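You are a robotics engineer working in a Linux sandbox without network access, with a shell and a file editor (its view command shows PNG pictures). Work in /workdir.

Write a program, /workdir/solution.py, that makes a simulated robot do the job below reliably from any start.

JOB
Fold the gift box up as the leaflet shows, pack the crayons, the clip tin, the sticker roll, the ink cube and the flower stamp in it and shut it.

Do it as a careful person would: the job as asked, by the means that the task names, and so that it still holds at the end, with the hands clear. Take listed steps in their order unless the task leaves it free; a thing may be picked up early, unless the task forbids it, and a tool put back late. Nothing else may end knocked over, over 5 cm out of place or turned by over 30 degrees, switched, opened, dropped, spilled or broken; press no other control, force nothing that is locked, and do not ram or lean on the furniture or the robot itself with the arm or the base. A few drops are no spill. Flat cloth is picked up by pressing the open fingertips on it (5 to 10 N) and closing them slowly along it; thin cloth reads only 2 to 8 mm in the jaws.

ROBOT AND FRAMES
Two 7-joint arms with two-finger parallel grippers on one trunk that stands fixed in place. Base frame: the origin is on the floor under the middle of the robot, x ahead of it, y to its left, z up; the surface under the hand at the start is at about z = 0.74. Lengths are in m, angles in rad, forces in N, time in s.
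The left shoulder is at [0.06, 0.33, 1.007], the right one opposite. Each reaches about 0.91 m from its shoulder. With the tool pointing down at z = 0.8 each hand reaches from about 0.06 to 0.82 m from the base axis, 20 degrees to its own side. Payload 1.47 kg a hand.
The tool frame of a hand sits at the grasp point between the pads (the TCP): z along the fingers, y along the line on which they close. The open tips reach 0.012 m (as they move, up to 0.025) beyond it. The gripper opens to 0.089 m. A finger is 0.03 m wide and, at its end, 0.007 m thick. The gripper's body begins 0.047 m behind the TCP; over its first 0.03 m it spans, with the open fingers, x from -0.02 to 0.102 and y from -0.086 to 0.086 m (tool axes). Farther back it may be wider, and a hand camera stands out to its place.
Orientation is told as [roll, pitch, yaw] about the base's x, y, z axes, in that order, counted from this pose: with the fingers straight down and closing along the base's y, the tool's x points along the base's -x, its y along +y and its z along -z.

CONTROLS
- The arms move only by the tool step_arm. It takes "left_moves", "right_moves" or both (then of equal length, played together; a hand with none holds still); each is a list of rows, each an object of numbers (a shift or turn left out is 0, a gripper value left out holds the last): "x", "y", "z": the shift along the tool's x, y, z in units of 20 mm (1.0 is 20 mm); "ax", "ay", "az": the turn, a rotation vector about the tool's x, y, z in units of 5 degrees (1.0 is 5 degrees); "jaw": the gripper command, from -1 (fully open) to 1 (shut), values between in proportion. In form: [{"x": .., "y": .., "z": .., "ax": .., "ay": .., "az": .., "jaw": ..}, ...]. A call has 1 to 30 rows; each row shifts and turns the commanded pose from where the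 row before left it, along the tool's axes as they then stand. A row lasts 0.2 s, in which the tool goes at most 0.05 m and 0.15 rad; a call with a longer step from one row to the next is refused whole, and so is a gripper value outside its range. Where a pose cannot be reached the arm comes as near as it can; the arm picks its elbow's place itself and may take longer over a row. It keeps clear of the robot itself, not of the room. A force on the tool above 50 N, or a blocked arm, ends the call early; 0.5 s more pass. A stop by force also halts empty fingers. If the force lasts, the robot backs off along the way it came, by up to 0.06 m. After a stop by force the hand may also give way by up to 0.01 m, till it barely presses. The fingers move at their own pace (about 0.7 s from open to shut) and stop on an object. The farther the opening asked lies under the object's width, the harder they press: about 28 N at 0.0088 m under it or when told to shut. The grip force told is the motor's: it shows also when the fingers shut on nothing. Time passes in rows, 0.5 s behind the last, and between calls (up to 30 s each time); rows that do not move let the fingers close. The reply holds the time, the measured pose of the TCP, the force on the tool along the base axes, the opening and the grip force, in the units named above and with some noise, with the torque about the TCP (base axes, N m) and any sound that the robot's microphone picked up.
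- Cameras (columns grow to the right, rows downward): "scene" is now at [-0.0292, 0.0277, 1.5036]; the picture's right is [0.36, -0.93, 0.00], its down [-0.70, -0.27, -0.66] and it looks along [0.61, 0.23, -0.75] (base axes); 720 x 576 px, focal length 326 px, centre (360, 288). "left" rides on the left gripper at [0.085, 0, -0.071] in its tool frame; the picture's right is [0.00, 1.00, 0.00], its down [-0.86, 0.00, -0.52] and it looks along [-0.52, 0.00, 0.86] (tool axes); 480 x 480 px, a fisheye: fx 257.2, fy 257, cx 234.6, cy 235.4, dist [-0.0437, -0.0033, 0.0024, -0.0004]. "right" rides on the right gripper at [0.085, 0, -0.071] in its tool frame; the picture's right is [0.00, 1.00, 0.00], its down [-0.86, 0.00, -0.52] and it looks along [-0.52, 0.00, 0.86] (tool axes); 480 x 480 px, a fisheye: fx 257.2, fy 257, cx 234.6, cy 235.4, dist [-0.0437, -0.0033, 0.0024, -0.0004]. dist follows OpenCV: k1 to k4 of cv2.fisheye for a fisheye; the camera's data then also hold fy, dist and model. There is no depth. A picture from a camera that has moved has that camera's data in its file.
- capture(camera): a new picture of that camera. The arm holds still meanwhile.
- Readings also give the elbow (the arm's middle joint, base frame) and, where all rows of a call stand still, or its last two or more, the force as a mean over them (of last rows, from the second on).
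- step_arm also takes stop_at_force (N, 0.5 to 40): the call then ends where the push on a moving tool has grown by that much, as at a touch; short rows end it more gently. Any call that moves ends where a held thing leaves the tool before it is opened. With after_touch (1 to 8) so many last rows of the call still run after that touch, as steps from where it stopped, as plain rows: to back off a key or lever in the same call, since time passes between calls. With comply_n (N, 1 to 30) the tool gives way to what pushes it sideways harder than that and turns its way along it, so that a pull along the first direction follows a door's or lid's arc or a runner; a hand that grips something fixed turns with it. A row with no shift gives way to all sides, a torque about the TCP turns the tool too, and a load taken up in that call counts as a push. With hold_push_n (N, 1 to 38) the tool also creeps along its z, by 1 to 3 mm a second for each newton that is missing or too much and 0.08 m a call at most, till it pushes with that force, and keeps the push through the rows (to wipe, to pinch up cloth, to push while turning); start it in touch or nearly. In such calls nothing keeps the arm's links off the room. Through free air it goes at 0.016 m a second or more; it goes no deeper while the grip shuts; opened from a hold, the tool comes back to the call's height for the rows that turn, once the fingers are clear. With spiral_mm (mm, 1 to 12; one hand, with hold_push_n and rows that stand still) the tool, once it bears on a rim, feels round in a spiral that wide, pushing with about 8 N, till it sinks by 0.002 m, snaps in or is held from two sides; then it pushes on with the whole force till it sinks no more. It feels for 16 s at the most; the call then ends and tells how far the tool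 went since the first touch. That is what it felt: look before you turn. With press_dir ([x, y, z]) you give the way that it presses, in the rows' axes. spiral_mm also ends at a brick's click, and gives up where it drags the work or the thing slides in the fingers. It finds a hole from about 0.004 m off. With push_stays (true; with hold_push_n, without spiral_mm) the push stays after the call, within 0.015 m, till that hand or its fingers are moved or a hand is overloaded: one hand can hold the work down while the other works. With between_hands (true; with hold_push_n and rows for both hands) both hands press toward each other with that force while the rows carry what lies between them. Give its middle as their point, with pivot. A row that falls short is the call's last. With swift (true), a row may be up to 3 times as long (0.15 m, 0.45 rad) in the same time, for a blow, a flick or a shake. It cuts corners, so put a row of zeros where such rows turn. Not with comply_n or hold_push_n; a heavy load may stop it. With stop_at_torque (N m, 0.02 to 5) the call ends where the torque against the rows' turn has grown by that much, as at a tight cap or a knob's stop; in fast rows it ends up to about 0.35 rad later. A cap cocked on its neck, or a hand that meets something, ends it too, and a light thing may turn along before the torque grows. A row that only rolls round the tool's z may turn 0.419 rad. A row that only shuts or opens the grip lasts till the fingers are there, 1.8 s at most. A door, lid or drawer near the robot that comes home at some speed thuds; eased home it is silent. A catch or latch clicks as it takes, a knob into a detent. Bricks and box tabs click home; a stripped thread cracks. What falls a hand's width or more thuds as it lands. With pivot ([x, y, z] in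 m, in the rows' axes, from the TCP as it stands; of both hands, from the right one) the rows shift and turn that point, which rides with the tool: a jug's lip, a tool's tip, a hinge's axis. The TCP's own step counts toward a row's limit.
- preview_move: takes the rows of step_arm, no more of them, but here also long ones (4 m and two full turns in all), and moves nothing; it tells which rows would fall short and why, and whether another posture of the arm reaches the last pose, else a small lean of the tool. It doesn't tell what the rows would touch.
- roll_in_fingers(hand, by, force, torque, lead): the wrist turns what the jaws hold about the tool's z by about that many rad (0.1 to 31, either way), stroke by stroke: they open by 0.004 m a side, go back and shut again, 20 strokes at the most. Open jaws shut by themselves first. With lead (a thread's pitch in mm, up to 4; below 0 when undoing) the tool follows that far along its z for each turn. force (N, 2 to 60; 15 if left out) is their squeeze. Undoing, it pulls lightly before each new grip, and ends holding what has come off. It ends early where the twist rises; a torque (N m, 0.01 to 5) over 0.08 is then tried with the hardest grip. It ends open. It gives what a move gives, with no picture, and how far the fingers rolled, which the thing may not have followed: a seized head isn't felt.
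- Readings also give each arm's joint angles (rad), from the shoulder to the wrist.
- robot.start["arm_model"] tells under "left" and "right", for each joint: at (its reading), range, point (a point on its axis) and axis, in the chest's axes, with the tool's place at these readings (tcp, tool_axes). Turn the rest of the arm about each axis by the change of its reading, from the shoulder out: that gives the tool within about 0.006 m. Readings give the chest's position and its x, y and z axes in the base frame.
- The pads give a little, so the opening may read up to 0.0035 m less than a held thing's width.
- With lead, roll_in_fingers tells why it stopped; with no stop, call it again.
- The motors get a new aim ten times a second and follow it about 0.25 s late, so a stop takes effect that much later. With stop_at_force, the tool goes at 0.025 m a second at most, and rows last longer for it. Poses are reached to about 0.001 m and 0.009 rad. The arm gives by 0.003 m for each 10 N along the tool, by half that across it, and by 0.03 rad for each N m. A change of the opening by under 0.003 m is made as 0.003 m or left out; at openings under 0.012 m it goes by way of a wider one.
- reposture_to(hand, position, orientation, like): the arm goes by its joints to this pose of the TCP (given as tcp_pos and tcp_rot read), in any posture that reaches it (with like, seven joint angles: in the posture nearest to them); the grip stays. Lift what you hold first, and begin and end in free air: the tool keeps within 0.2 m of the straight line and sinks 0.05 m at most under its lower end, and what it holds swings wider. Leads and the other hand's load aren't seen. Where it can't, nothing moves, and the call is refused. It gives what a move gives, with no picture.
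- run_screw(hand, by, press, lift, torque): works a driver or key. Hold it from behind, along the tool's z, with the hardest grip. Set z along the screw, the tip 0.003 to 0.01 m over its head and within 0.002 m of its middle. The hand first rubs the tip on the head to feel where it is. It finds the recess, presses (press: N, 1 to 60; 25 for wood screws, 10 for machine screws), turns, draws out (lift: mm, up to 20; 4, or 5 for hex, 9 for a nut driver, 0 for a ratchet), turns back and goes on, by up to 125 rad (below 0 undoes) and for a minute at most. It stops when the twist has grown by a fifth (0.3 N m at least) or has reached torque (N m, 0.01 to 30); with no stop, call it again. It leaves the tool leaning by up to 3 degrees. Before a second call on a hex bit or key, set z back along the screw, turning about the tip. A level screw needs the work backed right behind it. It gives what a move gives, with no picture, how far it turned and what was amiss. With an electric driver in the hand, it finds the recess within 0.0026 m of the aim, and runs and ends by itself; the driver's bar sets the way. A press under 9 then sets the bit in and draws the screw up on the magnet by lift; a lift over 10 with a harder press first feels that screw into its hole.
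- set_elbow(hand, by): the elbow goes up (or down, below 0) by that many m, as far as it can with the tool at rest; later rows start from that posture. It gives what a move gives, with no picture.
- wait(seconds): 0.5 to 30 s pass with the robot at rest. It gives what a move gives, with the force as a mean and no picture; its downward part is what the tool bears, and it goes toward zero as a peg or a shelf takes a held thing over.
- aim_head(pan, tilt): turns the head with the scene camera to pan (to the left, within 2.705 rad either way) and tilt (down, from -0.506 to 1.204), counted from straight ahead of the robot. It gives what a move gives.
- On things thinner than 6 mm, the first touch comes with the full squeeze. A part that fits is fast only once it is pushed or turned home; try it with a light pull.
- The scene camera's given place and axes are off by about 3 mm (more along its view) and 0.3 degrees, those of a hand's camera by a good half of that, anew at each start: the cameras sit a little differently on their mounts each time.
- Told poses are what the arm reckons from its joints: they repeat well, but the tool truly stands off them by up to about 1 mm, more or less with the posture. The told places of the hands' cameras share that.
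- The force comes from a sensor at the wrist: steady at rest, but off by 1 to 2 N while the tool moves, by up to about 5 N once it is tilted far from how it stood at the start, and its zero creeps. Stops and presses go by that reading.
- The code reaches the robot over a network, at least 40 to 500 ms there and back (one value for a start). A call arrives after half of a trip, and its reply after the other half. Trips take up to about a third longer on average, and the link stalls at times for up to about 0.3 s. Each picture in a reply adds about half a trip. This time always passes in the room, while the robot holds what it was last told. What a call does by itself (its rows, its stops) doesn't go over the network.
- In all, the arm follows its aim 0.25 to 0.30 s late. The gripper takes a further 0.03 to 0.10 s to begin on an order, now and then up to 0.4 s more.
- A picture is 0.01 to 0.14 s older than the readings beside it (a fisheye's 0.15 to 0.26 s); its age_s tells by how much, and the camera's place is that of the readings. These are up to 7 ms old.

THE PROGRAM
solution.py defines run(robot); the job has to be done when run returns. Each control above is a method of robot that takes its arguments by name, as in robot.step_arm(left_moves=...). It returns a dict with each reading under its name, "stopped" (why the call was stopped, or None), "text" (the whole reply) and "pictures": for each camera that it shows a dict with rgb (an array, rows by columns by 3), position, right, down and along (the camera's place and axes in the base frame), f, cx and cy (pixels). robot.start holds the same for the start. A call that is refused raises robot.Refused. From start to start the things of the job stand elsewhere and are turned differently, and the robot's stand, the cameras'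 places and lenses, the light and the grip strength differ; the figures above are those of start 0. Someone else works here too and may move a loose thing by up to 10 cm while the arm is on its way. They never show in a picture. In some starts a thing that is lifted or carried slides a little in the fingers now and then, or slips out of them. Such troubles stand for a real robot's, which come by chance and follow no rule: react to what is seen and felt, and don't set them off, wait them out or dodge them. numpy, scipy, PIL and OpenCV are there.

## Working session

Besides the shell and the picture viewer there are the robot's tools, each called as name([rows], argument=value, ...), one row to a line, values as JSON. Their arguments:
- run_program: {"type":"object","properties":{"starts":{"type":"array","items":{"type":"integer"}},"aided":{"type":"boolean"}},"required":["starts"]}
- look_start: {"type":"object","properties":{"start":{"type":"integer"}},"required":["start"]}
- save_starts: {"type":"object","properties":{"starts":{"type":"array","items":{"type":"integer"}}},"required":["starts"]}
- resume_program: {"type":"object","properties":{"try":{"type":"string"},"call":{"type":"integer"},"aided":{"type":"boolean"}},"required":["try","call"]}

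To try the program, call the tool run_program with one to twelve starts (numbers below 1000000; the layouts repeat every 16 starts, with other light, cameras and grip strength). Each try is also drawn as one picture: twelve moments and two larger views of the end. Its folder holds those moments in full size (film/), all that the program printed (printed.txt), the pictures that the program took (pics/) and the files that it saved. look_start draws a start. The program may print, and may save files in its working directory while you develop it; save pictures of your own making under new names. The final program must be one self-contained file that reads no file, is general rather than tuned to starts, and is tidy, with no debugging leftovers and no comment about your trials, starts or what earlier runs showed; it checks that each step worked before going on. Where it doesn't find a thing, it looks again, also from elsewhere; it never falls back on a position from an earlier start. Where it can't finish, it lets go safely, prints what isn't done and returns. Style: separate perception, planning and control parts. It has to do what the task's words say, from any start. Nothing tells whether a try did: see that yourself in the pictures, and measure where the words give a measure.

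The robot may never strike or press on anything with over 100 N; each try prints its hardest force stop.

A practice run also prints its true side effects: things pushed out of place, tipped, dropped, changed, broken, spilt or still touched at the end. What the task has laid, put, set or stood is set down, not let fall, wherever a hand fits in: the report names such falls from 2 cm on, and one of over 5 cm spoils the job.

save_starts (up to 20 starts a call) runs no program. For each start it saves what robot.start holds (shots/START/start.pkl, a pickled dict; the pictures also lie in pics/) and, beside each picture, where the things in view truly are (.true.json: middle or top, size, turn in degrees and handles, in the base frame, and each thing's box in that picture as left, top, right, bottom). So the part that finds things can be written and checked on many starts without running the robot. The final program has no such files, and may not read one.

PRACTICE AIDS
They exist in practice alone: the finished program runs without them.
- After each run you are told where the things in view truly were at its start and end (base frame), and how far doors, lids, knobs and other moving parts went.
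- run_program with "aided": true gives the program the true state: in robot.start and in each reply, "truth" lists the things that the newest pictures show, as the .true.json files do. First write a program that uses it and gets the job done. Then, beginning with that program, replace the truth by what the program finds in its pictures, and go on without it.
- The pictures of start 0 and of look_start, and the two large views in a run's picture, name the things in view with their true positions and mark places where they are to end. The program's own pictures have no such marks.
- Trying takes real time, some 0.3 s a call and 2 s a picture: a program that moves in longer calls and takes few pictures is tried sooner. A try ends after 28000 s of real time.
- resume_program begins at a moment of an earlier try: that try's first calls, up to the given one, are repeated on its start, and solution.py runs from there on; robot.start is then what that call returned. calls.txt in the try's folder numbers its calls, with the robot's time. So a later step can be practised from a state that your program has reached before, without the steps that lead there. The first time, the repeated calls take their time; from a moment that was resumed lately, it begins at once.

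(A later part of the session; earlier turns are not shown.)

run_program(starts=[109,110,111,112,113,114,115,116,117,118,119,121], aided=true)

```text
start 109: the program ran to its end; ended at 598 s after 293 calls; force stops 0; side effects: none; picture: runs/077_start109/film.png
truly, at the start (base frame, m): gift box middle [0.464, 0.218, 0.741], turned -97.0 degrees; crayons middle [0.618, -0.143, 0.753], turned -122.0 degrees; gift box inside top [0.466, 0.218, 0.743], turned -97.0 degrees; clip tin middle [0.506, -0.033, 0.753], turned -108.0 degrees; sticker roll middle [0.53, -0.148, 0.753], turned -118.0 degrees; ink cube middle [0.464, -0.113, 0.753], turned -124.0 degrees; flower stamp middle [0.572, -0.068, 0.754], turned -110.0 degrees; gift box right side middle [0.451, 0.106, 0.741], turned to 0.0 degrees (shut 90.0, open 0.0); gift box right front ear middle [0.357, 0.117, 0.741], turned to -0.0 degrees (shut 90.0, open 0.0); gift box front wall middle [0.372, 0.229, 0.741], turned to -0.0 degrees (shut 90.0, open 0.0); gift box wall top middle [0.347, 0.232, 0.741], turned to -0.0 degrees (shut 90.0, open 0.0); gift box right back ear middle [0.543, 0.095, 0.741], turned to 0.0 degrees (shut 90.0, open 0.0); gift box back wall middle [0.557, 0.208, 0.741], turned to -0.0 degrees (shut 90.0, open 0.0); gift box inner wall middle [0.323, 0.234, 0.741], turned to 0.0 degrees (shut 90.0, open 0.0); gift box left side middle [0.477, 0.331, 0.741], turned to 0.0 degrees (shut 90.0, open 0.0); gift box left front ear middle [0.382, 0.341, 0.741], turned to -0.0 degrees (shut 90.0, open 0.0)
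truly, at the end (base frame, m): gift box middle [0.419, 0.158, 0.741], turned -86.0 degrees; crayons middle [0.448, 0.117, 0.752], turned -86.0 degrees; gift box inside top [0.42, 0.158, 0.743], turned -86.0 degrees; clip tin middle [0.441, 0.183, 0.752], turned -162.0 degrees; sticker roll middle [0.388, 0.204, 0.752], turned -110.0 degrees; ink cube middle [0.392, 0.149, 0.752], turned -86.0 degrees; flower stamp middle [0.393, 0.1, 0.753], turned -176.0 degrees; gift box right lid wing middle [0.429, 0.071, 0.766], turned to 91.0 degrees (shut 90.0, open 0.0); gift box right side middle [0.424, 0.066, 0.763], turned to 89.5 degrees (shut 90.0, open 0.0); gift box right back ear middle [0.491, 0.095, 0.763], turned to 89.4 degrees (shut 90.0, open 0.0); gift box right front ear middle [0.354, 0.089, 0.763], turned to 89.5 degrees (shut 90.0, open 0.0); gift box lid middle [0.426, 0.158, 0.782], turned to 94.7 degrees (shut 90.0, open 0.0); gift box wall top middle [0.35, 0.153, 0.785], turned to 82.8 degrees (shut 90.0, open 0.0); gift box inner wall middle [0.354, 0.154, 0.764], turned to 96.2 degrees (shut 90.0, open 0.0); gift box lid flap middle [0.359, 0.154, 0.763], turned to 84.9 degrees (shut 90.0, open 0.0); gift box back wall middle [0.491, 0.162, 0.763], turned to 87.3 degrees (shut 90.0, open 0.0)
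truly, parts that move: gift box right side turns from 90 (shut) to 0 (open) degrees: 0 at the start, -0.1 to 156.2 on the way, 89.5 at the end; gift box right front ear turns from 90 (shut) to 0 (open) degrees: -0 at the start, -62.4 to 158.6 on the way, 89.5 at the end; gift box front wall turns from 90 (shut) to 0 (open) degrees: -0 at the start, -0 to 90.7 on the way, 89.4 at the end; gift box wall top turns from 90 (shut) to 0 (open) degrees: -0 at the start, -0 to 97.9 on the way, 82.8 at the end; gift box right back ear turns from 90 (shut) to 0 (open) degrees: 0 at the start, -62.4 to 164.5 on the way, 89.4 at the end; gift box back wall turns from 90 (shut) to 0 (open) degrees: -0 at the start, -0.2 to 90.6 on the way, 87.3 at the end; gift box inner wall turns from 90 (shut) to 0 (open) degrees: 0 at the start, 0 to 110.3 on the way, 96.2 at the end; gift box left side turns from 90 (shut) to 0 (open) degrees: 0 at the start, -0.1 to 158 on the way, 89.4 at the end
The box is folded, packed and shut.

start 110: the program ran to its end; ended at 312 s after 122 calls; force stops 0; side effects: none; picture: runs/077_start110/film.png
truly, at the start (base frame, m): gift box middle [0.588, 0.259, 0.741], turned -89.0 degrees; crayons middle [0.618, -0.075, 0.753], turned -98.0 degrees; gift box inside top [0.589, 0.259, 0.743], turned -89.0 degrees; clip tin middle [0.471, -0.021, 0.753], turned -84.0 degrees; sticker roll middle [0.54, -0.115, 0.753], turned -94.0 degrees; ink cube middle [0.466, -0.111, 0.753], turned -100.0 degrees; flower stamp middle [0.546, -0.025, 0.754], turned -86.0 degrees; gift box inner wall middle [0.445, 0.256, 0.741], turned to 0.0 degrees (shut 90.0, open 0.0); gift box wall top middle [0.469, 0.257, 0.741], turned to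 -0.0 degrees (shut 90.0, open 0.0); gift box front wall middle [0.494, 0.257, 0.741], turned to -0.0 degrees (shut 90.0, open 0.0); gift box right front ear middle [0.494, 0.144, 0.741], turned to -0.0 degrees (shut 90.0, open 0.0); gift box left front ear middle [0.49, 0.37, 0.741], turned to -0.0 degrees (shut 90.0, open 0.0); gift box right side middle [0.589, 0.145, 0.741], turned to 0.0 degrees (shut 90.0, open 0.0); cream goods tray middle [0.543, -0.07, 0.745], turned -94.0 degrees; gift box left side middle [0.586, 0.372, 0.741], turned to 0.0 degrees (shut 90.0, open 0.0); gift box back wall middle [0.681, 0.26, 0.741], turned to -0.0 degrees (shut 90.0, open 0.0)
truly, at the end (base frame, m): gift box middle [0.533, 0.06, 0.756], turned -87.0 degrees; crayons middle [0.618, -0.075, 0.753], turned -98.0 degrees; gift box inside top [0.535, 0.061, 0.758], turned -87.0 degrees; clip tin middle [0.471, -0.021, 0.753], turned -84.0 degrees; sticker roll middle [0.54, -0.115, 0.753], turned -94.0 degrees; ink cube middle [0.466, -0.111, 0.753], turned -100.0 degrees; flower stamp middle [0.547, -0.026, 0.754], turned -84.0 degrees; gift box inner wall middle [0.456, 0.062, 0.804], turned to 52.3 degrees (shut 90.0, open 0.0); gift box wall top middle [0.436, 0.059, 0.793], turned to 54.0 degrees (shut 90.0, open 0.0); gift box right front ear middle [0.466, -0.008, 0.79], turned to 84.6 degrees (shut 90.0, open 0.0); gift box front wall middle [0.448, 0.057, 0.773], turned to 51.7 degrees (shut 90.0, open 0.0); gift box left front ear middle [0.458, 0.125, 0.771], turned to 83.9 degrees (shut 90.0, open 0.0); gift box right side middle [0.539, -0.03, 0.79], turned to 82.4 degrees (shut 90.0, open 0.0); gift box left side middle [0.527, 0.156, 0.765], turned to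 84.5 degrees (shut 90.0, open 0.0); gift box right back ear middle [0.607, -0.002, 0.79], turned to 85.5 degrees (shut 90.0, open 0.0); gift box left back ear middle [0.597, 0.136, 0.771], turned to 89.1 degrees (shut 90.0, open 0.0)
truly, parts that move: gift box inner wall turns from 90 (shut) to 0 (open) degrees: 0 at the start, 0 to 94 on the way, 52.3 at the end; gift box wall top turns from 90 (shut) to 0 (open) degrees: -0 at the start, -0 to 98.1 on the way, 54 at the end; gift box front wall turns from 90 (shut) to 0 (open) degrees: -0 at the start, -0 to 90.9 on the way, 51.7 at the end; gift box right front ear turns from 90 (shut) to 0 (open) degrees: -0 at the start, -51.7 to 160.6 on the way, 84.6 at the end; gift box left front ear turns from 90 (shut) to 0 (open) degrees: -0 at the start, -72.8 to 159.7 on the way, 83.9 at the end; gift box right side turns from 90 (shut) to 0 (open) degrees: 0 at the start, -0.1 to 153.1 on the way, 82.4 at the end; gift box left side turns from 90 (shut) to 0 (open) degrees: 0 at the start, -0.1 to 159.2 on the way, 84.5 at the end; gift box back wall turns from 90 (shut) to 0 (open) degrees: -0 at the start, -0.1 to 10.3 on the way, 2.5 at the end
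Trouble while trying to fold and latch the front wall: the right hand has not got hold of the doubled front wall.
Not done: fold and latch the front wall; fold back wall, wings and tuck; pack the crayons; pack the clip tin; pack the sticker roll; pack the ink cube; pack the flower stamp; check the packing; shut the lid.

start 111: the program ran to its end; ended at 662 s after 301 calls; force stops 0; side effects: none; picture: runs/077_start111/film.png
truly, at the start (base frame, m): gift box middle [0.594, 0.256, 0.741], turned -118.0 degrees; crayons middle [0.46, 0.003, 0.753], turned -3.0 degrees; gift box inside top [0.596, 0.255, 0.743], turned -118.0 degrees; clip tin middle [0.418, -0.147, 0.753], turned 11.0 degrees; sticker roll middle [0.506, -0.071, 0.753], turned 1.0 degrees; ink cube middle [0.508, -0.146, 0.753], turned -5.0 degrees; flower stamp middle [0.416, -0.072, 0.754], turned 9.0 degrees; cream goods tray middle [0.461, -0.072, 0.745], turned 1.0 degrees; gift box right front ear middle [0.457, 0.2, 0.741], turned to -0.0 degrees (shut 90.0, open 0.0); gift box right side middle [0.541, 0.156, 0.741], turned to 0.0 degrees (shut 90.0, open 0.0); gift box wall top middle [0.489, 0.311, 0.741], turned to -0.0 degrees (shut 90.0, open 0.0); gift box inner wall middle [0.468, 0.322, 0.741], turned to 0.0 degrees (shut 90.0, open 0.0); gift box front wall middle [0.511, 0.299, 0.741], turned to -0.0 degrees (shut 90.0, open 0.0); rag middle [0.577, -0.317, 0.75], its own corners [[0.436, -0.217, 0.741], [0.438, -0.391, 0.744], [0.722, -0.44, 0.741], [0.712, -0.225, 0.741]], 58% lying open; gift box right back ear middle [0.623, 0.113, 0.741], turned to 0.0 degrees (shut 90.0, open 0.0); gift box left front ear middle [0.562, 0.4, 0.741], turned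 to -0.0 degrees (shut 90.0, open 0.0)
truly, at the end (base frame, m): gift box middle [0.438, 0.228, 0.741], turned -96.0 degrees; crayons middle [0.458, 0.184, 0.752], turned -95.0 degrees; gift box inside top [0.44, 0.227, 0.743], turned -96.0 degrees; clip tin middle [0.465, 0.25, 0.752], turned -24.0 degrees; sticker roll middle [0.415, 0.28, 0.752], turned -5.0 degrees; ink cube middle [0.41, 0.228, 0.752], turned -6.0 degrees; flower stamp middle [0.403, 0.177, 0.753], turned -6.0 degrees; gift box right lid wing middle [0.434, 0.141, 0.766], turned to 90.9 degrees (shut 90.0, open 0.0); gift box right side middle [0.429, 0.136, 0.763], turned to 89.4 degrees (shut 90.0, open 0.0); gift box right back ear middle [0.499, 0.154, 0.763], turned to 89.7 degrees (shut 90.0, open 0.0); gift box right front ear middle [0.363, 0.17, 0.763], turned to 89.5 degrees (shut 90.0, open 0.0); gift box lid middle [0.445, 0.227, 0.782], turned to 94.4 degrees (shut 90.0, open 0.0); gift box wall top middle [0.37, 0.235, 0.785], turned to 84.5 degrees (shut 90.0, open 0.0); gift box inner wall middle [0.374, 0.234, 0.764], turned to 94.5 degrees (shut 90.0, open 0.0); gift box lid flap middle [0.378, 0.234, 0.762], turned to 85.3 degrees (shut 90.0, open 0.0); gift box back wall middle [0.51, 0.22, 0.763], turned to 87.7 degrees (shut 90.0, open 0.0)
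truly, parts that move: gift box right front ear turns from 90 (shut) to 0 (open) degrees: -0 at the start, -60.9 to 159.9 on the way, 89.5 at the end; gift box right side turns from 90 (shut) to 0 (open) degrees: 0 at the start, -0.1 to 155.7 on the way, 89.4 at the end; gift box wall top turns from 90 (shut) to 0 (open) degrees: -0 at the start, -0 to 98.3 on the way, 84.5 at the end; gift box inner wall turns from 90 (shut) to 0 (open) degrees: 0 at the start, 0 to 110.5 on the way, 94.5 at the end; gift box front wall turns from 90 (shut) to 0 (open) degrees: -0 at the start, -0 to 90.6 on the way, 89.3 at the end; gift box right back ear turns from 90 (shut) to 0 (open) degrees: 0 at the start, -60.9 to 163.4 on the way, 89.7 at the end; gift box left front ear turns from 90 (shut) to 0 (open) degrees: -0 at the start, -70.2 to 160.7 on the way, 89.5 at the end; gift box left side turns from 90 (shut) to 0 (open) degrees: 0 at the start, -0.1 to 158.4 on the way, 89.4 at the end
The box is folded, packed and shut.

start 112: the program ran to its end; ended at 620 s after 297 calls; force stops 0; side effects: none; picture: runs/077_start112/film.png
truly, at the start (base frame, m): gift box middle [0.524, 0.244, 0.741], turned -111.0 degrees; crayons middle [0.397, -0.052, 0.753], turned 99.0 degrees; gift box inside top [0.525, 0.244, 0.743], turned -111.0 degrees; clip tin middle [0.553, -0.061, 0.753], turned 113.0 degrees; sticker roll middle [0.46, 0.009, 0.753], turned 103.0 degrees; ink cube middle [0.532, 0.027, 0.753], turned 97.0 degrees; flower stamp middle [0.48, -0.078, 0.754], turned 111.0 degrees; cream goods tray middle [0.47, -0.035, 0.745], turned 103.0 degrees; gift box inner wall middle [0.391, 0.296, 0.741], turned to 0.0 degrees (shut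 90.0, open 0.0); gift box wall top middle [0.414, 0.288, 0.741], turned to -0.0 degrees (shut 90.0, open 0.0); gift box front wall middle [0.437, 0.278, 0.741], turned to -0.0 degrees (shut 90.0, open 0.0); gift box right front ear middle [0.394, 0.174, 0.741], turned to -0.0 degrees (shut 90.0, open 0.0); rag middle [0.527, -0.317, 0.75], its own corners [[0.386, -0.217, 0.741], [0.388, -0.39, 0.744], [0.673, -0.439, 0.741], [0.662, -0.225, 0.741]], 58% lying open; gift box right side middle [0.482, 0.139, 0.741], turned to 0.0 degrees (shut 90.0, open 0.0); gift box left front ear middle [0.476, 0.384, 0.741], turned to -0.0 degrees (shut 90.0, open 0.0); gift box left side middle [0.565, 0.35, 0.741], turned to 0.0 degrees (shut 90.0, open 0.0)
truly, at the end (base frame, m): gift box middle [0.41, 0.255, 0.741], turned -92.0 degrees; crayons middle [0.434, 0.211, 0.752], turned 88.0 degrees; gift box inside top [0.412, 0.254, 0.743], turned -92.0 degrees; clip tin middle [0.434, 0.273, 0.752], turned 27.0 degrees; sticker roll middle [0.383, 0.305, 0.752], turned 99.0 degrees; ink cube middle [0.382, 0.247, 0.752], turned 89.0 degrees; flower stamp middle [0.379, 0.201, 0.753], turned 88.0 degrees; gift box right lid wing middle [0.412, 0.168, 0.768], turned to 92.3 degrees (shut 90.0, open 0.0); gift box right side middle [0.407, 0.163, 0.763], turned to 89.1 degrees (shut 90.0, open 0.0); gift box right back ear middle [0.476, 0.185, 0.763], turned to 89.4 degrees (shut 90.0, open 0.0); gift box right front ear middle [0.339, 0.192, 0.763], turned to 89.5 degrees (shut 90.0, open 0.0); gift box lid middle [0.417, 0.254, 0.784], turned to 93.2 degrees (shut 90.0, open 0.0); gift box wall top middle [0.342, 0.257, 0.785], turned to 83.4 degrees (shut 90.0, open 0.0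); gift box lid flap middle [0.35, 0.257, 0.767], turned to 86.2 degrees (shut 90.0, open 0.0); gift box inner wall middle [0.346, 0.257, 0.764], turned to 95.6 degrees (shut 90.0, open 0.0); gift box front wall middle [0.338, 0.257, 0.763], turned to 89.3 degrees (shut 90.0, open 0.0)
truly, parts that move: gift box inner wall turns from 90 (shut) to 0 (open) degrees: 0 at the start, 0 to 109.9 on the way, 95.6 at the end; gift box wall top turns from 90 (shut) to 0 (open) degrees: -0 at the start, -0 to 98 on the way, 83.4 at the end; gift box front wall turns from 90 (shut) to 0 (open) degrees: -0 at the start, -0 to 90.7 on the way, 89.3 at the end; gift box right front ear turns from 90 (shut) to 0 (open) degrees: -0 at the start, -47.5 to 160.9 on the way, 89.5 at the end; gift box right side turns from 90 (shut) to 0 (open) degrees: 0 at the start, -0.1 to 151.9 on the way, 89.1 at the end; gift box left front ear turns from 90 (shut) to 0 (open) degrees: -0 at the start, -72.1 to 158.1 on the way, 89.5 at the end; gift box left side turns from 90 (shut) to 0 (open) degrees: 0 at the start, -0.1 to 159 on the way, 89.5 at the end; gift box right back ear turns from 90 (shut) to 0 (open) degrees: 0 at the start, -47.4 to 167 on the way, 89.4 at the end
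The box is folded, packed and shut.

start 113: the program ran to its end; ended at 601 s after 295 calls; force stops 0; side effects: none; picture: runs/077_start113/film.png
truly, at the start (base frame, m): gift box middle [0.454, 0.232, 0.741], turned -113.0 degrees; crayons middle [0.572, -0.065, 0.753], turned -112.0 degrees; gift box inside top [0.455, 0.231, 0.743], turned -113.0 degrees; clip tin middle [0.443, 0.023, 0.753], turned -98.0 degrees; sticker roll middle [0.487, -0.085, 0.753], turned -108.0 degrees; ink cube middle [0.416, -0.062, 0.753], turned -114.0 degrees; flower stamp middle [0.514, 0.001, 0.754], turned -100.0 degrees; cream goods tray middle [0.501, -0.042, 0.745], turned -108.0 degrees; gift box front wall middle [0.368, 0.269, 0.741], turned to -0.0 degrees (shut 90.0, open 0.0); rag middle [0.527, -0.317, 0.75], its own corners [[0.386, -0.217, 0.741], [0.388, -0.391, 0.744], [0.672, -0.44, 0.741], [0.662, -0.225, 0.741]], 58% lying open; gift box left side middle [0.499, 0.336, 0.741], turned to 0.0 degrees (shut 90.0, open 0.0); gift box left front ear middle [0.411, 0.374, 0.741], turned to -0.0 degrees (shut 90.0, open 0.0); gift box wall top middle [0.345, 0.279, 0.741], turned to -0.0 degrees (shut 90.0, open 0.0); gift box inner wall middle [0.323, 0.289, 0.741], turned to -0.0 degrees (shut 90.0, open 0.0); gift box right back ear middle [0.494, 0.092, 0.741], turned to 0.0 degrees (shut 90.0, open 0.0); gift box right lid wing middle [0.582, 0.064, 0.741], turned to 0.0 degrees (shut 90.0, open 0.0)
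truly, at the end (base frame, m): gift box middle [0.388, 0.225, 0.741], turned -95.0 degrees; crayons middle [0.411, 0.179, 0.752], turned -95.0 degrees; gift box inside top [0.39, 0.225, 0.743], turned -95.0 degrees; clip tin middle [0.415, 0.247, 0.752], turned 179.0 degrees; sticker roll middle [0.365, 0.276, 0.752], turned -101.0 degrees; ink cube middle [0.359, 0.223, 0.752], turned -94.0 degrees; flower stamp middle [0.354, 0.173, 0.753], turned -94.0 degrees; gift box right lid wing middle [0.385, 0.138, 0.766], turned to 89.4 degrees (shut 90.0, open 0.0); gift box right side middle [0.38, 0.133, 0.763], turned to 89.4 degrees (shut 90.0, open 0.0); gift box right back ear middle [0.451, 0.152, 0.763], turned to 89.6 degrees (shut 90.0, open 0.0); gift box right front ear middle [0.315, 0.166, 0.763], turned to 89.5 degrees (shut 90.0, open 0.0); gift box lid middle [0.395, 0.224, 0.782], turned to 94.3 degrees (shut 90.0, open 0.0); gift box wall top middle [0.32, 0.231, 0.785], turned to 84.7 degrees (shut 90.0, open 0.0); gift box lid flap middle [0.328, 0.23, 0.763], turned to 85.4 degrees (shut 90.0, open 0.0); gift box inner wall middle [0.324, 0.231, 0.764], turned to 94.3 degrees (shut 90.0, open 0.0); gift box back wall middle [0.461, 0.219, 0.763], turned to 87.5 degrees (shut 90.0, open 0.0)
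truly, parts that move: gift box front wall turns from 90 (shut) to 0 (open) degrees: -0 at the start, -0 to 90.6 on the way, 89.3 at the end; gift box left side turns from 90 (shut) to 0 (open) degrees: 0 at the start, -0.1 to 159 on the way, 89.3 at the end; gift box left front ear turns from 90 (shut) to 0 (open) degrees: -0 at the start, -72.4 to 157.2 on the way, 89.5 at the end; gift box wall top turns from 90 (shut) to 0 (open) degrees: -0 at the start, -0 to 98 on the way, 84.7 at the end; gift box inner wall turns from 90 (shut) to 0 (open) degrees: -0 at the start, -0 to 110.8 on the way, 94.3 at the end; gift box right back ear turns from 90 (shut) to 0 (open) degrees: 0 at the start, -52.1 to 164.7 on the way, 89.6 at the end; gift box right lid wing turns from 90 (shut) to 0 (open) degrees: 0 at the start, 0 to 171.2 on the way, 89.4 at the end; gift box left back ear turns from 90 (shut) to 0 (open) degrees: 0 at the start, -72.4 to 168.6 on the way, 89.6 at the end
The box is folded, packed and shut.

start 114: the program ran to its end; ended at 658 s after 295 calls; force stops 0; side effects: none; picture: runs/077_start114/film.png
truly, at the start (base frame, m): gift box middle [0.474, 0.124, 0.741], turned -68.0 degrees; crayons middle [0.373, -0.141, 0.753], turned 94.0 degrees; gift box inside top [0.476, 0.125, 0.743], turned -68.0 degrees; clip tin middle [0.528, -0.165, 0.753], turned 108.0 degrees; sticker roll middle [0.441, -0.086, 0.753], turned 98.0 degrees; ink cube middle [0.515, -0.076, 0.753], turned 92.0 degrees; flower stamp middle [0.453, -0.175, 0.754], turned 106.0 degrees; gift box front wall middle [0.388, 0.089, 0.741], turned to -0.0 degrees (shut 90.0, open 0.0); gift box wall top middle [0.365, 0.08, 0.741], turned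 to -0.0 degrees (shut 90.0, open 0.0); gift box left side middle [0.432, 0.229, 0.741], turned to 0.0 degrees (shut 90.0, open 0.0); gift box left front ear middle [0.343, 0.193, 0.741], turned to -0.0 degrees (shut 90.0, open 0.0); gift box inner wall middle [0.342, 0.071, 0.741], turned to 0.0 degrees (shut 90.0, open 0.0); gift box back wall middle [0.561, 0.159, 0.741], turned to -0.0 degrees (shut 90.0, open 0.0); gift box right side middle [0.517, 0.019, 0.741], turned to 0.0 degrees (shut 90.0, open 0.0); cream goods tray middle [0.447, -0.131, 0.745], turned 98.0 degrees; gift box left back ear middle [0.518, 0.264, 0.741], turned to 0.0 degrees (shut 90.0, open 0.0)
truly, at the end (base frame, m): gift box middle [0.416, 0.107, 0.741], turned -80.0 degrees; crayons middle [0.448, 0.069, 0.752], turned 100.0 degrees; gift box inside top [0.418, 0.107, 0.743], turned -80.0 degrees; clip tin middle [0.436, 0.136, 0.752], turned 69.0 degrees; sticker roll middle [0.38, 0.15, 0.752], turned 101.0 degrees; ink cube middle [0.389, 0.096, 0.752], turned 100.0 degrees; flower stamp middle [0.396, 0.049, 0.753], turned 100.0 degrees; gift box right lid wing middle [0.436, 0.022, 0.766], turned to 91.0 degrees (shut 90.0, open 0.0); gift box right side middle [0.432, 0.017, 0.763], turned to 89.5 degrees (shut 90.0, open 0.0); gift box right front ear middle [0.36, 0.031, 0.763], turned to 89.5 degrees (shut 90.0, open 0.0); gift box right back ear middle [0.495, 0.053, 0.763], turned to 89.6 degrees (shut 90.0, open 0.0); cream goods tray middle [0.447, -0.131, 0.745], turned 98.0 degrees; gift box lid middle [0.423, 0.108, 0.782], turned to 94.7 degrees (shut 90.0, open 0.0); gift box wall top middle [0.349, 0.095, 0.785], turned to 83.7 degrees (shut 90.0, open 0.0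); gift box lid flap middle [0.357, 0.096, 0.763], turned to 84.9 degrees (shut 90.0, open 0.0); gift box inner wall middle [0.352, 0.096, 0.764], turned to 95.3 degrees (shut 90.0, open 0.0)
truly, parts that move: gift box front wall turns from 90 (shut) to 0 (open) degrees: -0 at the start, -0 to 90.7 on the way, 89.3 at the end; gift box wall top turns from 90 (shut) to 0 (open) degrees: -0 at the start, -0 to 97.8 on the way, 83.7 at the end; gift box left side turns from 90 (shut) to 0 (open) degrees: 0 at the start, 0 to 158.2 on the way, 89.4 at the end; gift box left front ear turns from 90 (shut) to 0 (open) degrees: -0 at the start, -69.8 to 158.9 on the way, 89.5 at the end; gift box inner wall turns from 90 (shut) to 0 (open) degrees: 0 at the start, 0 to 110.1 on the way, 95.3 at the end; gift box back wall turns from 90 (shut) to 0 (open) degrees: -0 at the start, -0.5 to 90.6 on the way, 87.2 at the end; gift box right side turns from 90 (shut) to 0 (open) degrees: 0 at the start, -0.1 to 157.2 on the way, 89.5 at the end; gift box left back ear turns from 90 (shut) to 0 (open) degrees: 0 at the start, -69.7 to 168 on the way, 89.6 at the end
The box is folded, packed and shut.

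start 115: the program ran to its end; ended at 623 s after 303 calls; force stops 0; side effects: none; picture: runs/077_start115/film.png
truly, at the start (base frame, m): gift box middle [0.494, 0.227, 0.741], turned -86.0 degrees; crayons middle [0.5, -0.138, 0.753], turned -173.0 degrees; gift box inside top [0.495, 0.227, 0.743], turned -86.0 degrees; clip tin middle [0.515, 0.017, 0.753], turned -159.0 degrees; sticker roll middle [0.442, -0.073, 0.753], turned -169.0 degrees; ink cube middle [0.427, 0.0, 0.753], turned -175.0 degrees; flower stamp middle [0.53, -0.056, 0.754], turned -161.0 degrees; gift box front wall middle [0.401, 0.221, 0.741], turned to -0.0 degrees (shut 90.0, open 0.0); gift box back wall middle [0.587, 0.233, 0.741], turned to -0.0 degrees (shut 90.0, open 0.0); gift box wall top middle [0.376, 0.219, 0.741], turned to -0.0 degrees (shut 90.0, open 0.0); gift box left side middle [0.486, 0.34, 0.741], turned to 0.0 degrees (shut 90.0, open 0.0); gift box right side middle [0.501, 0.114, 0.741], turned to 0.0 degrees (shut 90.0, open 0.0); gift box inner wall middle [0.351, 0.218, 0.741], turned to 0.0 degrees (shut 90.0, open 0.0); gift box left front ear middle [0.391, 0.334, 0.741], turned to -0.0 degrees (shut 90.0, open 0.0); gift box right front ear middle [0.406, 0.108, 0.741], turned to -0.0 degrees (shut 90.0, open 0.0); gift box left back ear middle [0.579, 0.346, 0.741], turned to 0.0 degrees (shut 90.0, open 0.0)
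truly, at the end (base frame, m): gift box middle [0.409, 0.249, 0.741], turned -92.0 degrees; crayons middle [0.433, 0.206, 0.752], turned 88.0 degrees; gift box inside top [0.41, 0.249, 0.743], turned -92.0 degrees; clip tin middle [0.434, 0.273, 0.752], turned -179.0 degrees; sticker roll middle [0.382, 0.298, 0.752], turned -173.0 degrees; ink cube middle [0.381, 0.243, 0.752], turned 179.0 degrees; flower stamp middle [0.378, 0.197, 0.753], turned 178.0 degrees; gift box right lid wing middle [0.411, 0.163, 0.766], turned to 92.0 degrees (shut 90.0, open 0.0); gift box right side middle [0.406, 0.158, 0.763], turned to 89.4 degrees (shut 90.0, open 0.0); gift box right back ear middle [0.475, 0.18, 0.763], turned to 89.6 degrees (shut 90.0, open 0.0); gift box right front ear middle [0.338, 0.187, 0.763], turned to 89.5 degrees (shut 90.0, open 0.0); gift box lid middle [0.416, 0.249, 0.782], turned to 94.6 degrees (shut 90.0, open 0.0); gift box wall top middle [0.34, 0.251, 0.785], turned to 82.8 degrees (shut 90.0, open 0.0); gift box inner wall middle [0.344, 0.251, 0.764], turned to 96.1 degrees (shut 90.0, open 0.0); gift box lid flap middle [0.349, 0.251, 0.762], turned to 85.0 degrees (shut 90.0, open 0.0); gift box front wall middle [0.337, 0.252, 0.763], turned to 89.4 degrees (shut 90.0, open 0.0)
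truly, parts that move: gift box front wall turns from 90 (shut) to 0 (open) degrees: -0 at the start, -0 to 90.8 on the way, 89.4 at the end; gift box back wall turns from 90 (shut) to 0 (open) degrees: -0 at the start, -0.2 to 90.6 on the way, 87.6 at the end; gift box wall top turns from 90 (shut) to 0 (open) degrees: -0 at the start, -0 to 97.9 on the way, 82.8 at the end; gift box left side turns from 90 (shut) to 0 (open) degrees: 0 at the start, -0.1 to 159.2 on the way, 89.4 at the end; gift box right side turns from 90 (shut) to 0 (open) degrees: 0 at the start, -0.1 to 153 on the way, 89.4 at the end; gift box inner wall turns from 90 (shut) to 0 (open) degrees: 0 at the start, 0 to 109.4 on the way, 96.1 at the end; gift box left front ear turns from 90 (shut) to 0 (open) degrees: -0 at the start, -72.8 to 157.7 on the way, 89.5 at the end; gift box right front ear turns from 90 (shut) to 0 (open) degrees: -0 at the start, -51.5 to 157.9 on the way, 89.5 at the end
The box is folded, packed and shut.

start 116: the program ran to its end; ended at 640 s after 297 calls; force stops 0; side effects: none; picture: runs/077_start116/film.png
truly, at the start (base frame, m): gift box middle [0.542, 0.17, 0.741], turned -86.0 degrees; crayons middle [0.652, -0.142, 0.753], turned -73.0 degrees; gift box inside top [0.543, 0.17, 0.743], turned -86.0 degrees; clip tin middle [0.496, -0.152, 0.753], turned -59.0 degrees; sticker roll middle [0.598, -0.21, 0.753], turned -69.0 degrees; ink cube middle [0.527, -0.236, 0.753], turned -75.0 degrees; flower stamp middle [0.566, -0.126, 0.754], turned -61.0 degrees; gift box front wall middle [0.449, 0.163, 0.741], turned to -0.0 degrees (shut 90.0, open 0.0); gift box wall top middle [0.424, 0.162, 0.741], turned to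 -0.0 degrees (shut 90.0, open 0.0); gift box inner wall middle [0.399, 0.16, 0.741], turned to 0.0 degrees (shut 90.0, open 0.0); gift box right front ear middle [0.455, 0.051, 0.741], turned to -0.0 degrees (shut 90.0, open 0.0); gift box right side middle [0.55, 0.057, 0.741], turned to 0.0 degrees (shut 90.0, open 0.0); gift box left front ear middle [0.438, 0.276, 0.741], turned to -0.0 degrees (shut 90.0, open 0.0); gift box left side middle [0.533, 0.283, 0.741], turned to 0.0 degrees (shut 90.0, open 0.0); gift box back wall middle [0.635, 0.177, 0.741], turned to -0.0 degrees (shut 90.0, open 0.0); gift box right back ear middle [0.642, 0.064, 0.741], turned to 0.0 degrees (shut 90.0, open 0.0)
truly, at the end (base frame, m): gift box middle [0.433, 0.127, 0.741], turned -89.0 degrees; crayons middle [0.459, 0.084, 0.752], turned -89.0 degrees; gift box inside top [0.434, 0.127, 0.743], turned -89.0 degrees; clip tin middle [0.456, 0.153, 0.752], turned -64.0 degrees; sticker roll middle [0.403, 0.176, 0.752], turned -70.0 degrees; ink cube middle [0.405, 0.12, 0.752], turned 2.0 degrees; flower stamp middle [0.404, 0.073, 0.753], turned -88.0 degrees; gift box right lid wing middle [0.439, 0.041, 0.766], turned to 90.6 degrees (shut 90.0, open 0.0); gift box right side middle [0.434, 0.036, 0.763], turned to 89.5 degrees (shut 90.0, open 0.0); gift box right back ear middle [0.502, 0.061, 0.763], turned to 89.6 degrees (shut 90.0, open 0.0); gift box right front ear middle [0.365, 0.062, 0.763], turned to 89.5 degrees (shut 90.0, open 0.0); gift box lid middle [0.44, 0.128, 0.782], turned to 94.8 degrees (shut 90.0, open 0.0); gift box wall top middle [0.364, 0.126, 0.785], turned to 83.9 degrees (shut 90.0, open 0.0); gift box inner wall middle [0.368, 0.126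, 0.764], turned to 95.1 degrees (shut 90.0, open 0.0); gift box lid flap middle [0.372, 0.127, 0.762], turned to 84.8 degrees (shut 90.0, open 0.0); gift box back wall middle [0.505, 0.129, 0.763], turned to 87.2 degrees (shut 90.0, open 0.0)
truly, parts that move: gift box front wall turns from 90 (shut) to 0 (open) degrees: -0 at the start, -0 to 90.6 on the way, 89.3 at the end; gift box wall top turns from 90 (shut) to 0 (open) degrees: -0 at the start, -0 to 98 on the way, 83.9 at the end; gift box inner wall turns from 90 (shut) to 0 (open) degrees: 0 at the start, 0 to 110.1 on the way, 95.1 at the end; gift box right front ear turns from 90 (shut) to 0 (open) degrees: -0 at the start, -56.1 to 158.2 on the way, 89.5 at the end; gift box right side turns from 90 (shut) to 0 (open) degrees: 0 at the start, -0.1 to 154.3 on the way, 89.5 at the end; gift box left front ear turns from 90 (shut) to 0 (open) degrees: -0 at the start, -70.2 to 158.2 on the way, 89.5 at the end; gift box left side turns from 90 (shut) to 0 (open) degrees: 0 at the start, -0.1 to 158.3 on the way, 89.4 at the end; gift box back wall turns from 90 (shut) to 0 (open) degrees: -0 at the start, -0.3 to 90.6 on the way, 87.2 at the end
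The box is folded, packed and shut.

start 117: the program ran to its end; ended at 666 s after 294 calls; force stops 0; side effects: none; picture: runs/077_start117/film.png
truly, at the start (base frame, m): gift box middle [0.398, 0.176, 0.741], turned -95.0 degrees; crayons middle [0.459, -0.086, 0.753], turned -97.0 degrees; gift box inside top [0.399, 0.175, 0.743], turned -95.0 degrees; clip tin middle [0.312, -0.033, 0.753], turned -83.0 degrees; sticker roll middle [0.382, -0.127, 0.753], turned -93.0 degrees; ink cube middle [0.307, -0.122, 0.753], turned -99.0 degrees; flower stamp middle [0.387, -0.037, 0.754], turned -85.0 degrees; gift box back wall middle [0.491, 0.168, 0.741], turned to -0.0 degrees (shut 90.0, open 0.0); gift box left side middle [0.407, 0.288, 0.741], turned to 0.0 degrees (shut 90.0, open 0.0); gift box front wall middle [0.305, 0.183, 0.741], turned to -0.0 degrees (shut 90.0, open 0.0); gift box right side middle [0.388, 0.063, 0.741], turned to 0.0 degrees (shut 90.0, open 0.0); gift box left back ear middle [0.499, 0.28, 0.741], turned to 0.0 degrees (shut 90.0, open 0.0); gift box right back ear middle [0.481, 0.055, 0.741], turned to 0.0 degrees (shut 90.0, open 0.0); gift box wall top middle [0.28, 0.185, 0.741], turned to -0.0 degrees (shut 90.0, open 0.0); gift box lid middle [0.578, 0.161, 0.741], turned to 0.0 degrees (shut 90.0, open 0.0); gift box left front ear middle [0.312, 0.296, 0.741], turned to -0.0 degrees (shut 90.0, open 0.0)
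truly, at the end (base frame, m): gift box middle [0.414, 0.15, 0.741], turned -86.0 degrees; crayons middle [0.442, 0.109, 0.752], turned -86.0 degrees; gift box inside top [0.416, 0.15, 0.743], turned -86.0 degrees; clip tin middle [0.438, 0.178, 0.752], turned -166.0 degrees; sticker roll middle [0.382, 0.197, 0.752], turned -99.0 degrees; ink cube middle [0.386, 0.141, 0.752], turned -86.0 degrees; flower stamp middle [0.389, 0.095, 0.753], turned -86.0 degrees; gift box right lid wing middle [0.425, 0.064, 0.766], turned to 91.4 degrees (shut 90.0, open 0.0); gift box right side middle [0.42, 0.058, 0.763], turned to 89.5 degrees (shut 90.0, open 0.0); gift box right back ear middle [0.487, 0.087, 0.763], turned to 89.6 degrees (shut 90.0, open 0.0); gift box right front ear middle [0.35, 0.081, 0.763], turned to 89.5 degrees (shut 90.0, open 0.0); cream goods tray middle [0.385, -0.082, 0.745], turned -93.0 degrees; gift box lid middle [0.421, 0.15, 0.782], turned to 95.0 degrees (shut 90.0, open 0.0); gift box wall top middle [0.346, 0.145, 0.785], turned to 84.1 degrees (shut 90.0, open 0.0); gift box inner wall middle [0.349, 0.145, 0.764], turned to 94.9 degrees (shut 90.0, open 0.0); gift box lid flap middle [0.354, 0.146, 0.762], turned to 84.6 degrees (shut 90.0, open 0.0)
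truly, parts that move: gift box back wall turns from 90 (shut) to 0 (open) degrees: -0 at the start, -0.2 to 90.6 on the way, 87.2 at the end; gift box left side turns from 90 (shut) to 0 (open) degrees: 0 at the start, 0 to 158.7 on the way, 89.4 at the end; gift box front wall turns from 90 (shut) to 0 (open) degrees: -0 at the start, -0 to 90.8 on the way, 89.3 at the end; gift box right side turns from 90 (shut) to 0 (open) degrees: 0 at the start, -0.1 to 155.7 on the way, 89.5 at the end; gift box left back ear turns from 90 (shut) to 0 (open) degrees: 0 at the start, -71.2 to 169.6 on the way, 89.6 at the end; gift box right back ear turns from 90 (shut) to 0 (open) degrees: 0 at the start, -61.1 to 164 on the way, 89.6 at the end; gift box wall top turns from 90 (shut) to 0 (open) degrees: -0 at the start, -0 to 97.9 on the way, 84.1 at the end; gift box lid turns from 90 (shut) to 0 (open) degrees: 0 at the start, -0.3 to 95 on the way, 95 at the end
The box is folded, packed and shut.

start 118: the program ran to its end; ended at 686 s after 293 calls; force stops 0; side effects: none; picture: runs/077_start118/film.png
truly, at the start (base frame, m): gift box middle [0.5, 0.194, 0.741], turned -74.0 degrees; crayons middle [0.628, -0.066, 0.753], turned -85.0 degrees; gift box inside top [0.502, 0.194, 0.743], turned -74.0 degrees; clip tin middle [0.473, -0.044, 0.753], turned -71.0 degrees; sticker roll middle [0.56, -0.122, 0.753], turned -81.0 degrees; ink cube middle [0.486, -0.133, 0.753], turned -87.0 degrees; flower stamp middle [0.547, -0.033, 0.754], turned -73.0 degrees; rag middle [0.577, -0.317, 0.75], its own corners [[0.436, -0.217, 0.741], [0.438, -0.39, 0.744], [0.723, -0.439, 0.741], [0.712, -0.225, 0.741]], 58% lying open; cream goods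 tray middle [0.554, -0.078, 0.745], turned -81.0 degrees; gift box front wall middle [0.411, 0.167, 0.741], turned to -0.0 degrees (shut 90.0, open 0.0); gift box wall top middle [0.387, 0.16, 0.741], turned to -0.0 degrees (shut 90.0, open 0.0); gift box left front ear middle [0.377, 0.275, 0.741], turned to -0.0 degrees (shut 90.0, open 0.0); gift box inner wall middle [0.364, 0.153, 0.741], turned to -0.0 degrees (shut 90.0, open 0.0); gift box left side middle [0.468, 0.302, 0.741], turned to 0.0 degrees (shut 90.0, open 0.0); gift box right front ear middle [0.441, 0.058, 0.741], turned to -0.0 degrees (shut 90.0, open 0.0); gift box right side middle [0.532, 0.085, 0.741], turned to 0.0 degrees (shut 90.0, open 0.0)
truly, at the end (base frame, m): gift box middle [0.43, 0.216, 0.741], turned -92.0 degrees; crayons middle [0.454, 0.172, 0.752], turned -92.0 degrees; gift box inside top [0.432, 0.216, 0.743], turned -92.0 degrees; clip tin middle [0.456, 0.239, 0.752], turned -136.0 degrees; sticker roll middle [0.403, 0.266, 0.752], turned -83.0 degrees; ink cube middle [0.402, 0.214, 0.752], turned -92.0 degrees; flower stamp middle [0.398, 0.163, 0.753], turned -92.0 degrees; gift box right lid wing middle [0.431, 0.13, 0.766], turned to 92.2 degrees (shut 90.0, open 0.0); gift box right side middle [0.427, 0.125, 0.763], turned to 89.5 degrees (shut 90.0, open 0.0); gift box right back ear middle [0.496, 0.146, 0.763], turned to 89.4 degrees (shut 90.0, open 0.0); gift box right front ear middle [0.359, 0.155, 0.763], turned to 89.5 degrees (shut 90.0, open 0.0); gift box lid middle [0.437, 0.216, 0.782], turned to 94.1 degrees (shut 90.0, open 0.0); gift box wall top middle [0.362, 0.219, 0.785], turned to 84.7 degrees (shut 90.0, open 0.0); gift box inner wall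 middle [0.366, 0.219, 0.764], turned to 94.3 degrees (shut 90.0, open 0.0); gift box lid flap middle [0.37, 0.219, 0.762], turned to 85.7 degrees (shut 90.0, open 0.0); gift box back wall middle [0.502, 0.213, 0.763], turned to 88.2 degrees (shut 90.0, open 0.0)
truly, parts that move: gift box front wall turns from 90 (shut) to 0 (open) degrees: -0 at the start, -0 to 90.7 on the way, 89.3 at the end; gift box wall top turns from 90 (shut) to 0 (open) degrees: -0 at the start, -0 to 97.8 on the way, 84.7 at the end; gift box left front ear turns from 90 (shut) to 0 (open) degrees: -0 at the start, -70.8 to 159.5 on the way, 89.5 at the end; gift box inner wall turns from 90 (shut) to 0 (open) degrees: -0 at the start, -0 to 109.5 on the way, 94.3 at the end; gift box left side turns from 90 (shut) to 0 (open) degrees: 0 at the start, -0.1 to 158.5 on the way, 89.4 at the end; gift box right front ear turns from 90 (shut) to 0 (open) degrees: -0 at the start, -57.6 to 159.4 on the way, 89.5 at the end; gift box right side turns from 90 (shut) to 0 (open) degrees: 0 at the start, -0.1 to 154.7 on the way, 89.5 at the end; gift box left back ear turns from 90 (shut) to 0 (open) degrees: 0 at the start, -70.7 to 169.2 on the way, 89.4 at the end
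The box is folded, packed and shut.

start 119: the program ran to its end; ended at 637 s after 296 calls; force stops 0; side effects: none; picture: runs/077_start119/film.png
truly, at the start (base frame, m): gift box middle [0.525, 0.02, 0.741], turned -102.0 degrees; crayons middle [0.546, -0.237, 0.753], turned -104.0 degrees; gift box inside top [0.526, 0.02, 0.743], turned -102.0 degrees; clip tin middle [0.406, -0.166, 0.753], turned -90.0 degrees; sticker roll middle [0.464, -0.268, 0.753], turned -100.0 degrees; ink cube middle [0.39, -0.254, 0.753], turned -106.0 degrees; flower stamp middle [0.48, -0.179, 0.754], turned -92.0 degrees; gift box front wall middle [0.433, 0.039, 0.741], turned to -0.0 degrees (shut 90.0, open 0.0); gift box wall top middle [0.409, 0.044, 0.741], turned to -0.0 degrees (shut 90.0, open 0.0); gift box inner wall middle [0.385, 0.049, 0.741], turned to 0.0 degrees (shut 90.0, open 0.0); gift box right front ear middle [0.408, -0.071, 0.741], turned to -0.0 degrees (shut 90.0, open 0.0); gift box right side middle [0.501, -0.091, 0.741], turned to 0.0 degrees (shut 90.0, open 0.0); gift box left front ear middle [0.454, 0.15, 0.741], turned to -0.0 degrees (shut 90.0, open 0.0); rag middle [0.477, -0.467, 0.75], its own corners [[0.336, -0.367, 0.741], [0.338, -0.541, 0.744], [0.622, -0.59, 0.741], [0.612, -0.375, 0.741]], 58% lying open; gift box left side middle [0.548, 0.131, 0.741], turned to 0.0 degrees (shut 90.0, open 0.0); gift box back wall middle [0.616, 0.001, 0.741], turned to -0.0 degrees (shut 90.0, open 0.0)
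truly, at the end (base frame, m): gift box middle [0.415, 0.092, 0.741], turned -89.0 degrees; crayons middle [0.442, 0.051, 0.752], turned -89.0 degrees; gift box inside top [0.417, 0.092, 0.743], turned -89.0 degrees; clip tin middle [0.441, 0.118, 0.752], turned -143.0 degrees; sticker roll middle [0.386, 0.141, 0.752], turned -90.0 degrees; ink cube middle [0.387, 0.083, 0.752], turned -89.0 degrees; flower stamp middle [0.387, 0.038, 0.753], turned -179.0 degrees; gift box right lid wing middle [0.421, 0.005, 0.766], turned to 90.6 degrees (shut 90.0, open 0.0); gift box right side middle [0.416, 0.0, 0.763], turned to 89.4 degrees (shut 90.0, open 0.0); gift box right back ear middle [0.485, 0.025, 0.763], turned to 89.7 degrees (shut 90.0, open 0.0); gift box right front ear middle [0.348, 0.027, 0.763], turned to 89.5 degrees (shut 90.0, open 0.0); gift box lid middle [0.422, 0.092, 0.782], turned to 94.5 degrees (shut 90.0, open 0.0); gift box wall top middle [0.347, 0.091, 0.785], turned to 83.8 degrees (shut 90.0, open 0.0); gift box inner wall middle [0.351, 0.091, 0.764], turned to 95.2 degrees (shut 90.0, open 0.0); gift box lid flap middle [0.355, 0.091, 0.762], turned to 85.1 degrees (shut 90.0, open 0.0); gift box back wall middle [0.488, 0.093, 0.763], turned to 87.5 degrees (shut 90.0, open 0.0)
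truly, parts that move: gift box front wall turns from 90 (shut) to 0 (open) degrees: -0 at the start, -0 to 90.7 on the way, 89.3 at the end; gift box wall top turns from 90 (shut) to 0 (open) degrees: -0 at the start, -0 to 97.9 on the way, 83.8 at the end; gift box inner wall turns from 90 (shut) to 0 (open) degrees: 0 at the start, 0 to 109.4 on the way, 95.2 at the end; gift box right front ear turns from 90 (shut) to 0 (open) degrees: -0 at the start, -57.9 to 158.5 on the way, 89.5 at the end; gift box right side turns from 90 (shut) to 0 (open) degrees: 0 at the start, -0.1 to 154.9 on the way, 89.4 at the end; gift box left front ear turns from 90 (shut) to 0 (open) degrees: -0 at the start, -70.3 to 160 on the way, 89.5 at the end; gift box left side turns from 90 (shut) to 0 (open) degrees: 0 at the start, -0.2 to 158.4 on the way, 89.4 at the end; gift box back wall turns from 90 (shut) to 0 (open) degrees: -0 at the start, -0.2 to 90.6 on the way, 87.5 at the end
The box is folded, packed and shut.

start 121: the program ran to its end; ended at 878 s after 412 calls; force stops 0; side effects: flower stamp was let fall 4 cm into its place; picture: runs/077_start121/film.png
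truly, at the start (base frame, m): gift box middle [0.616, 0.32, 0.741], turned -86.0 degrees; crayons middle [0.454, -0.032, 0.753], turned 110.0 degrees; gift box inside top [0.617, 0.32, 0.743], turned -86.0 degrees; clip tin middle [0.609, -0.011, 0.753], turned 124.0 degrees; sticker roll middle [0.503, 0.04, 0.753], turned 114.0 degrees; ink cube middle [0.572, 0.071, 0.753], turned 108.0 degrees; flower stamp middle [0.54, -0.042, 0.754], turned 122.0 degrees; gift box inner wall middle [0.473, 0.31, 0.741], turned to 0.0 degrees (shut 90.0, open 0.0); gift box wall top middle [0.498, 0.312, 0.741], turned to -0.0 degrees (shut 90.0, open 0.0); gift box front wall middle [0.523, 0.314, 0.741], turned to -0.0 degrees (shut 90.0, open 0.0); gift box right front ear middle [0.529, 0.201, 0.741], turned to -0.0 degrees (shut 90.0, open 0.0); cream goods tray middle [0.522, -0.001, 0.745], turned 114.0 degrees; rag middle [0.577, -0.267, 0.75], its own corners [[0.436, -0.167, 0.741], [0.438, -0.34, 0.744], [0.723, -0.389, 0.741], [0.712, -0.175, 0.741]], 58% lying open; gift box left front ear middle [0.512, 0.426, 0.741], turned to -0.0 degrees (shut 90.0, open 0.0); gift box right side middle [0.624, 0.207, 0.741], turned to 0.0 degrees (shut 90.0, open 0.0); gift box left side middle [0.607, 0.433, 0.741], turned to 0.0 degrees (shut 90.0, open 0.0)
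truly, at the end (base frame, m): gift box middle [0.436, 0.328, 0.741], turned -97.0 degrees; crayons middle [0.453, 0.29, 0.752], turned 81.0 degrees; gift box inside top [0.437, 0.328, 0.743], turned -97.0 degrees; clip tin middle [0.467, 0.392, 0.752], turned 40.0 degrees; sticker roll middle [0.412, 0.389, 0.752], turned 115.0 degrees; ink cube middle [0.407, 0.336, 0.752], turned 83.0 degrees; flower stamp middle [0.393, 0.258, 0.759], turned 175.0 degrees; gift box left side middle [0.447, 0.42, 0.763], turned to 89.1 degrees (shut 90.0, open 0.0); gift box right side middle [0.424, 0.237, 0.763], turned to 89.4 degrees (shut 90.0, open 0.0); gift box right lid wing middle [0.576, 0.224, 0.822], turned to 91.2 degrees (shut 90.0, open 0.0); gift box left front ear middle [0.376, 0.401, 0.763], turned to 89.5 degrees (shut 90.0, open 0.0); gift box right back ear middle [0.497, 0.253, 0.763], turned to 85.3 degrees (shut 90.0, open 0.0); gift box right front ear middle [0.36, 0.273, 0.763], turned to 89.5 degrees (shut 90.0, open 0.0); gift box left back ear middle [0.513, 0.387, 0.763], turned to 88.3 degrees (shut 90.0, open 0.0); gift box left lid wing middle [0.597, 0.396, 0.822], turned to 90.9 degrees (shut 90.0, open 0.0); gift box wall top middle [0.368, 0.337, 0.785], turned to 83.1 degrees (shut 90.0, open 0.0)
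truly, parts that move: gift box inner wall turns from 90 (shut) to 0 (open) degrees: 0 at the start, 0 to 110.8 on the way, 95.9 at the end; gift box wall top turns from 90 (shut) to 0 (open) degrees: -0 at the start, -0 to 97.9 on the way, 83.1 at the end; gift box front wall turns from 90 (shut) to 0 (open) degrees: -0 at the start, -0 to 90.6 on the way, 89.4 at the end; gift box right front ear turns from 90 (shut) to 0 (open) degrees: -0 at the start, -52.5 to 159.6 on the way, 89.5 at the end; gift box left front ear turns from 90 (shut) to 0 (open) degrees: -0 at the start, -73.3 to 159.3 on the way, 89.5 at the end; gift box right side turns from 90 (shut) to 0 (open) degrees: 0 at the start, -0.1 to 153.3 on the way, 89.4 at the end; gift box left side turns from 90 (shut) to 0 (open) degrees: 0 at the start, -0.1 to 159.3 on the way, 89.1 at the end; gift box left back ear turns from 90 (shut) to 0 (open) degrees: 0 at the start, -73.3 to 169.9 on the way, 88.3 at the end
Trouble while trying to pack the flower stamp: stopped in row 18 (right hand): the held thing left the tool; the commanded pose is now the measured one.
Trouble while trying to pack the flower stamp: the right hand has not got hold of the flower stamp.
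Trouble while trying to pack the flower stamp: the right hand has not got hold of the flower stamp.
Trouble while trying to pack the flower stamp: the right hand has not got hold of the flower stamp.
Trouble while trying to pack the flower stamp: the right hand has not got hold of the flower stamp.
Not done: pack the flower stamp; check the packing; shut the lid.
```

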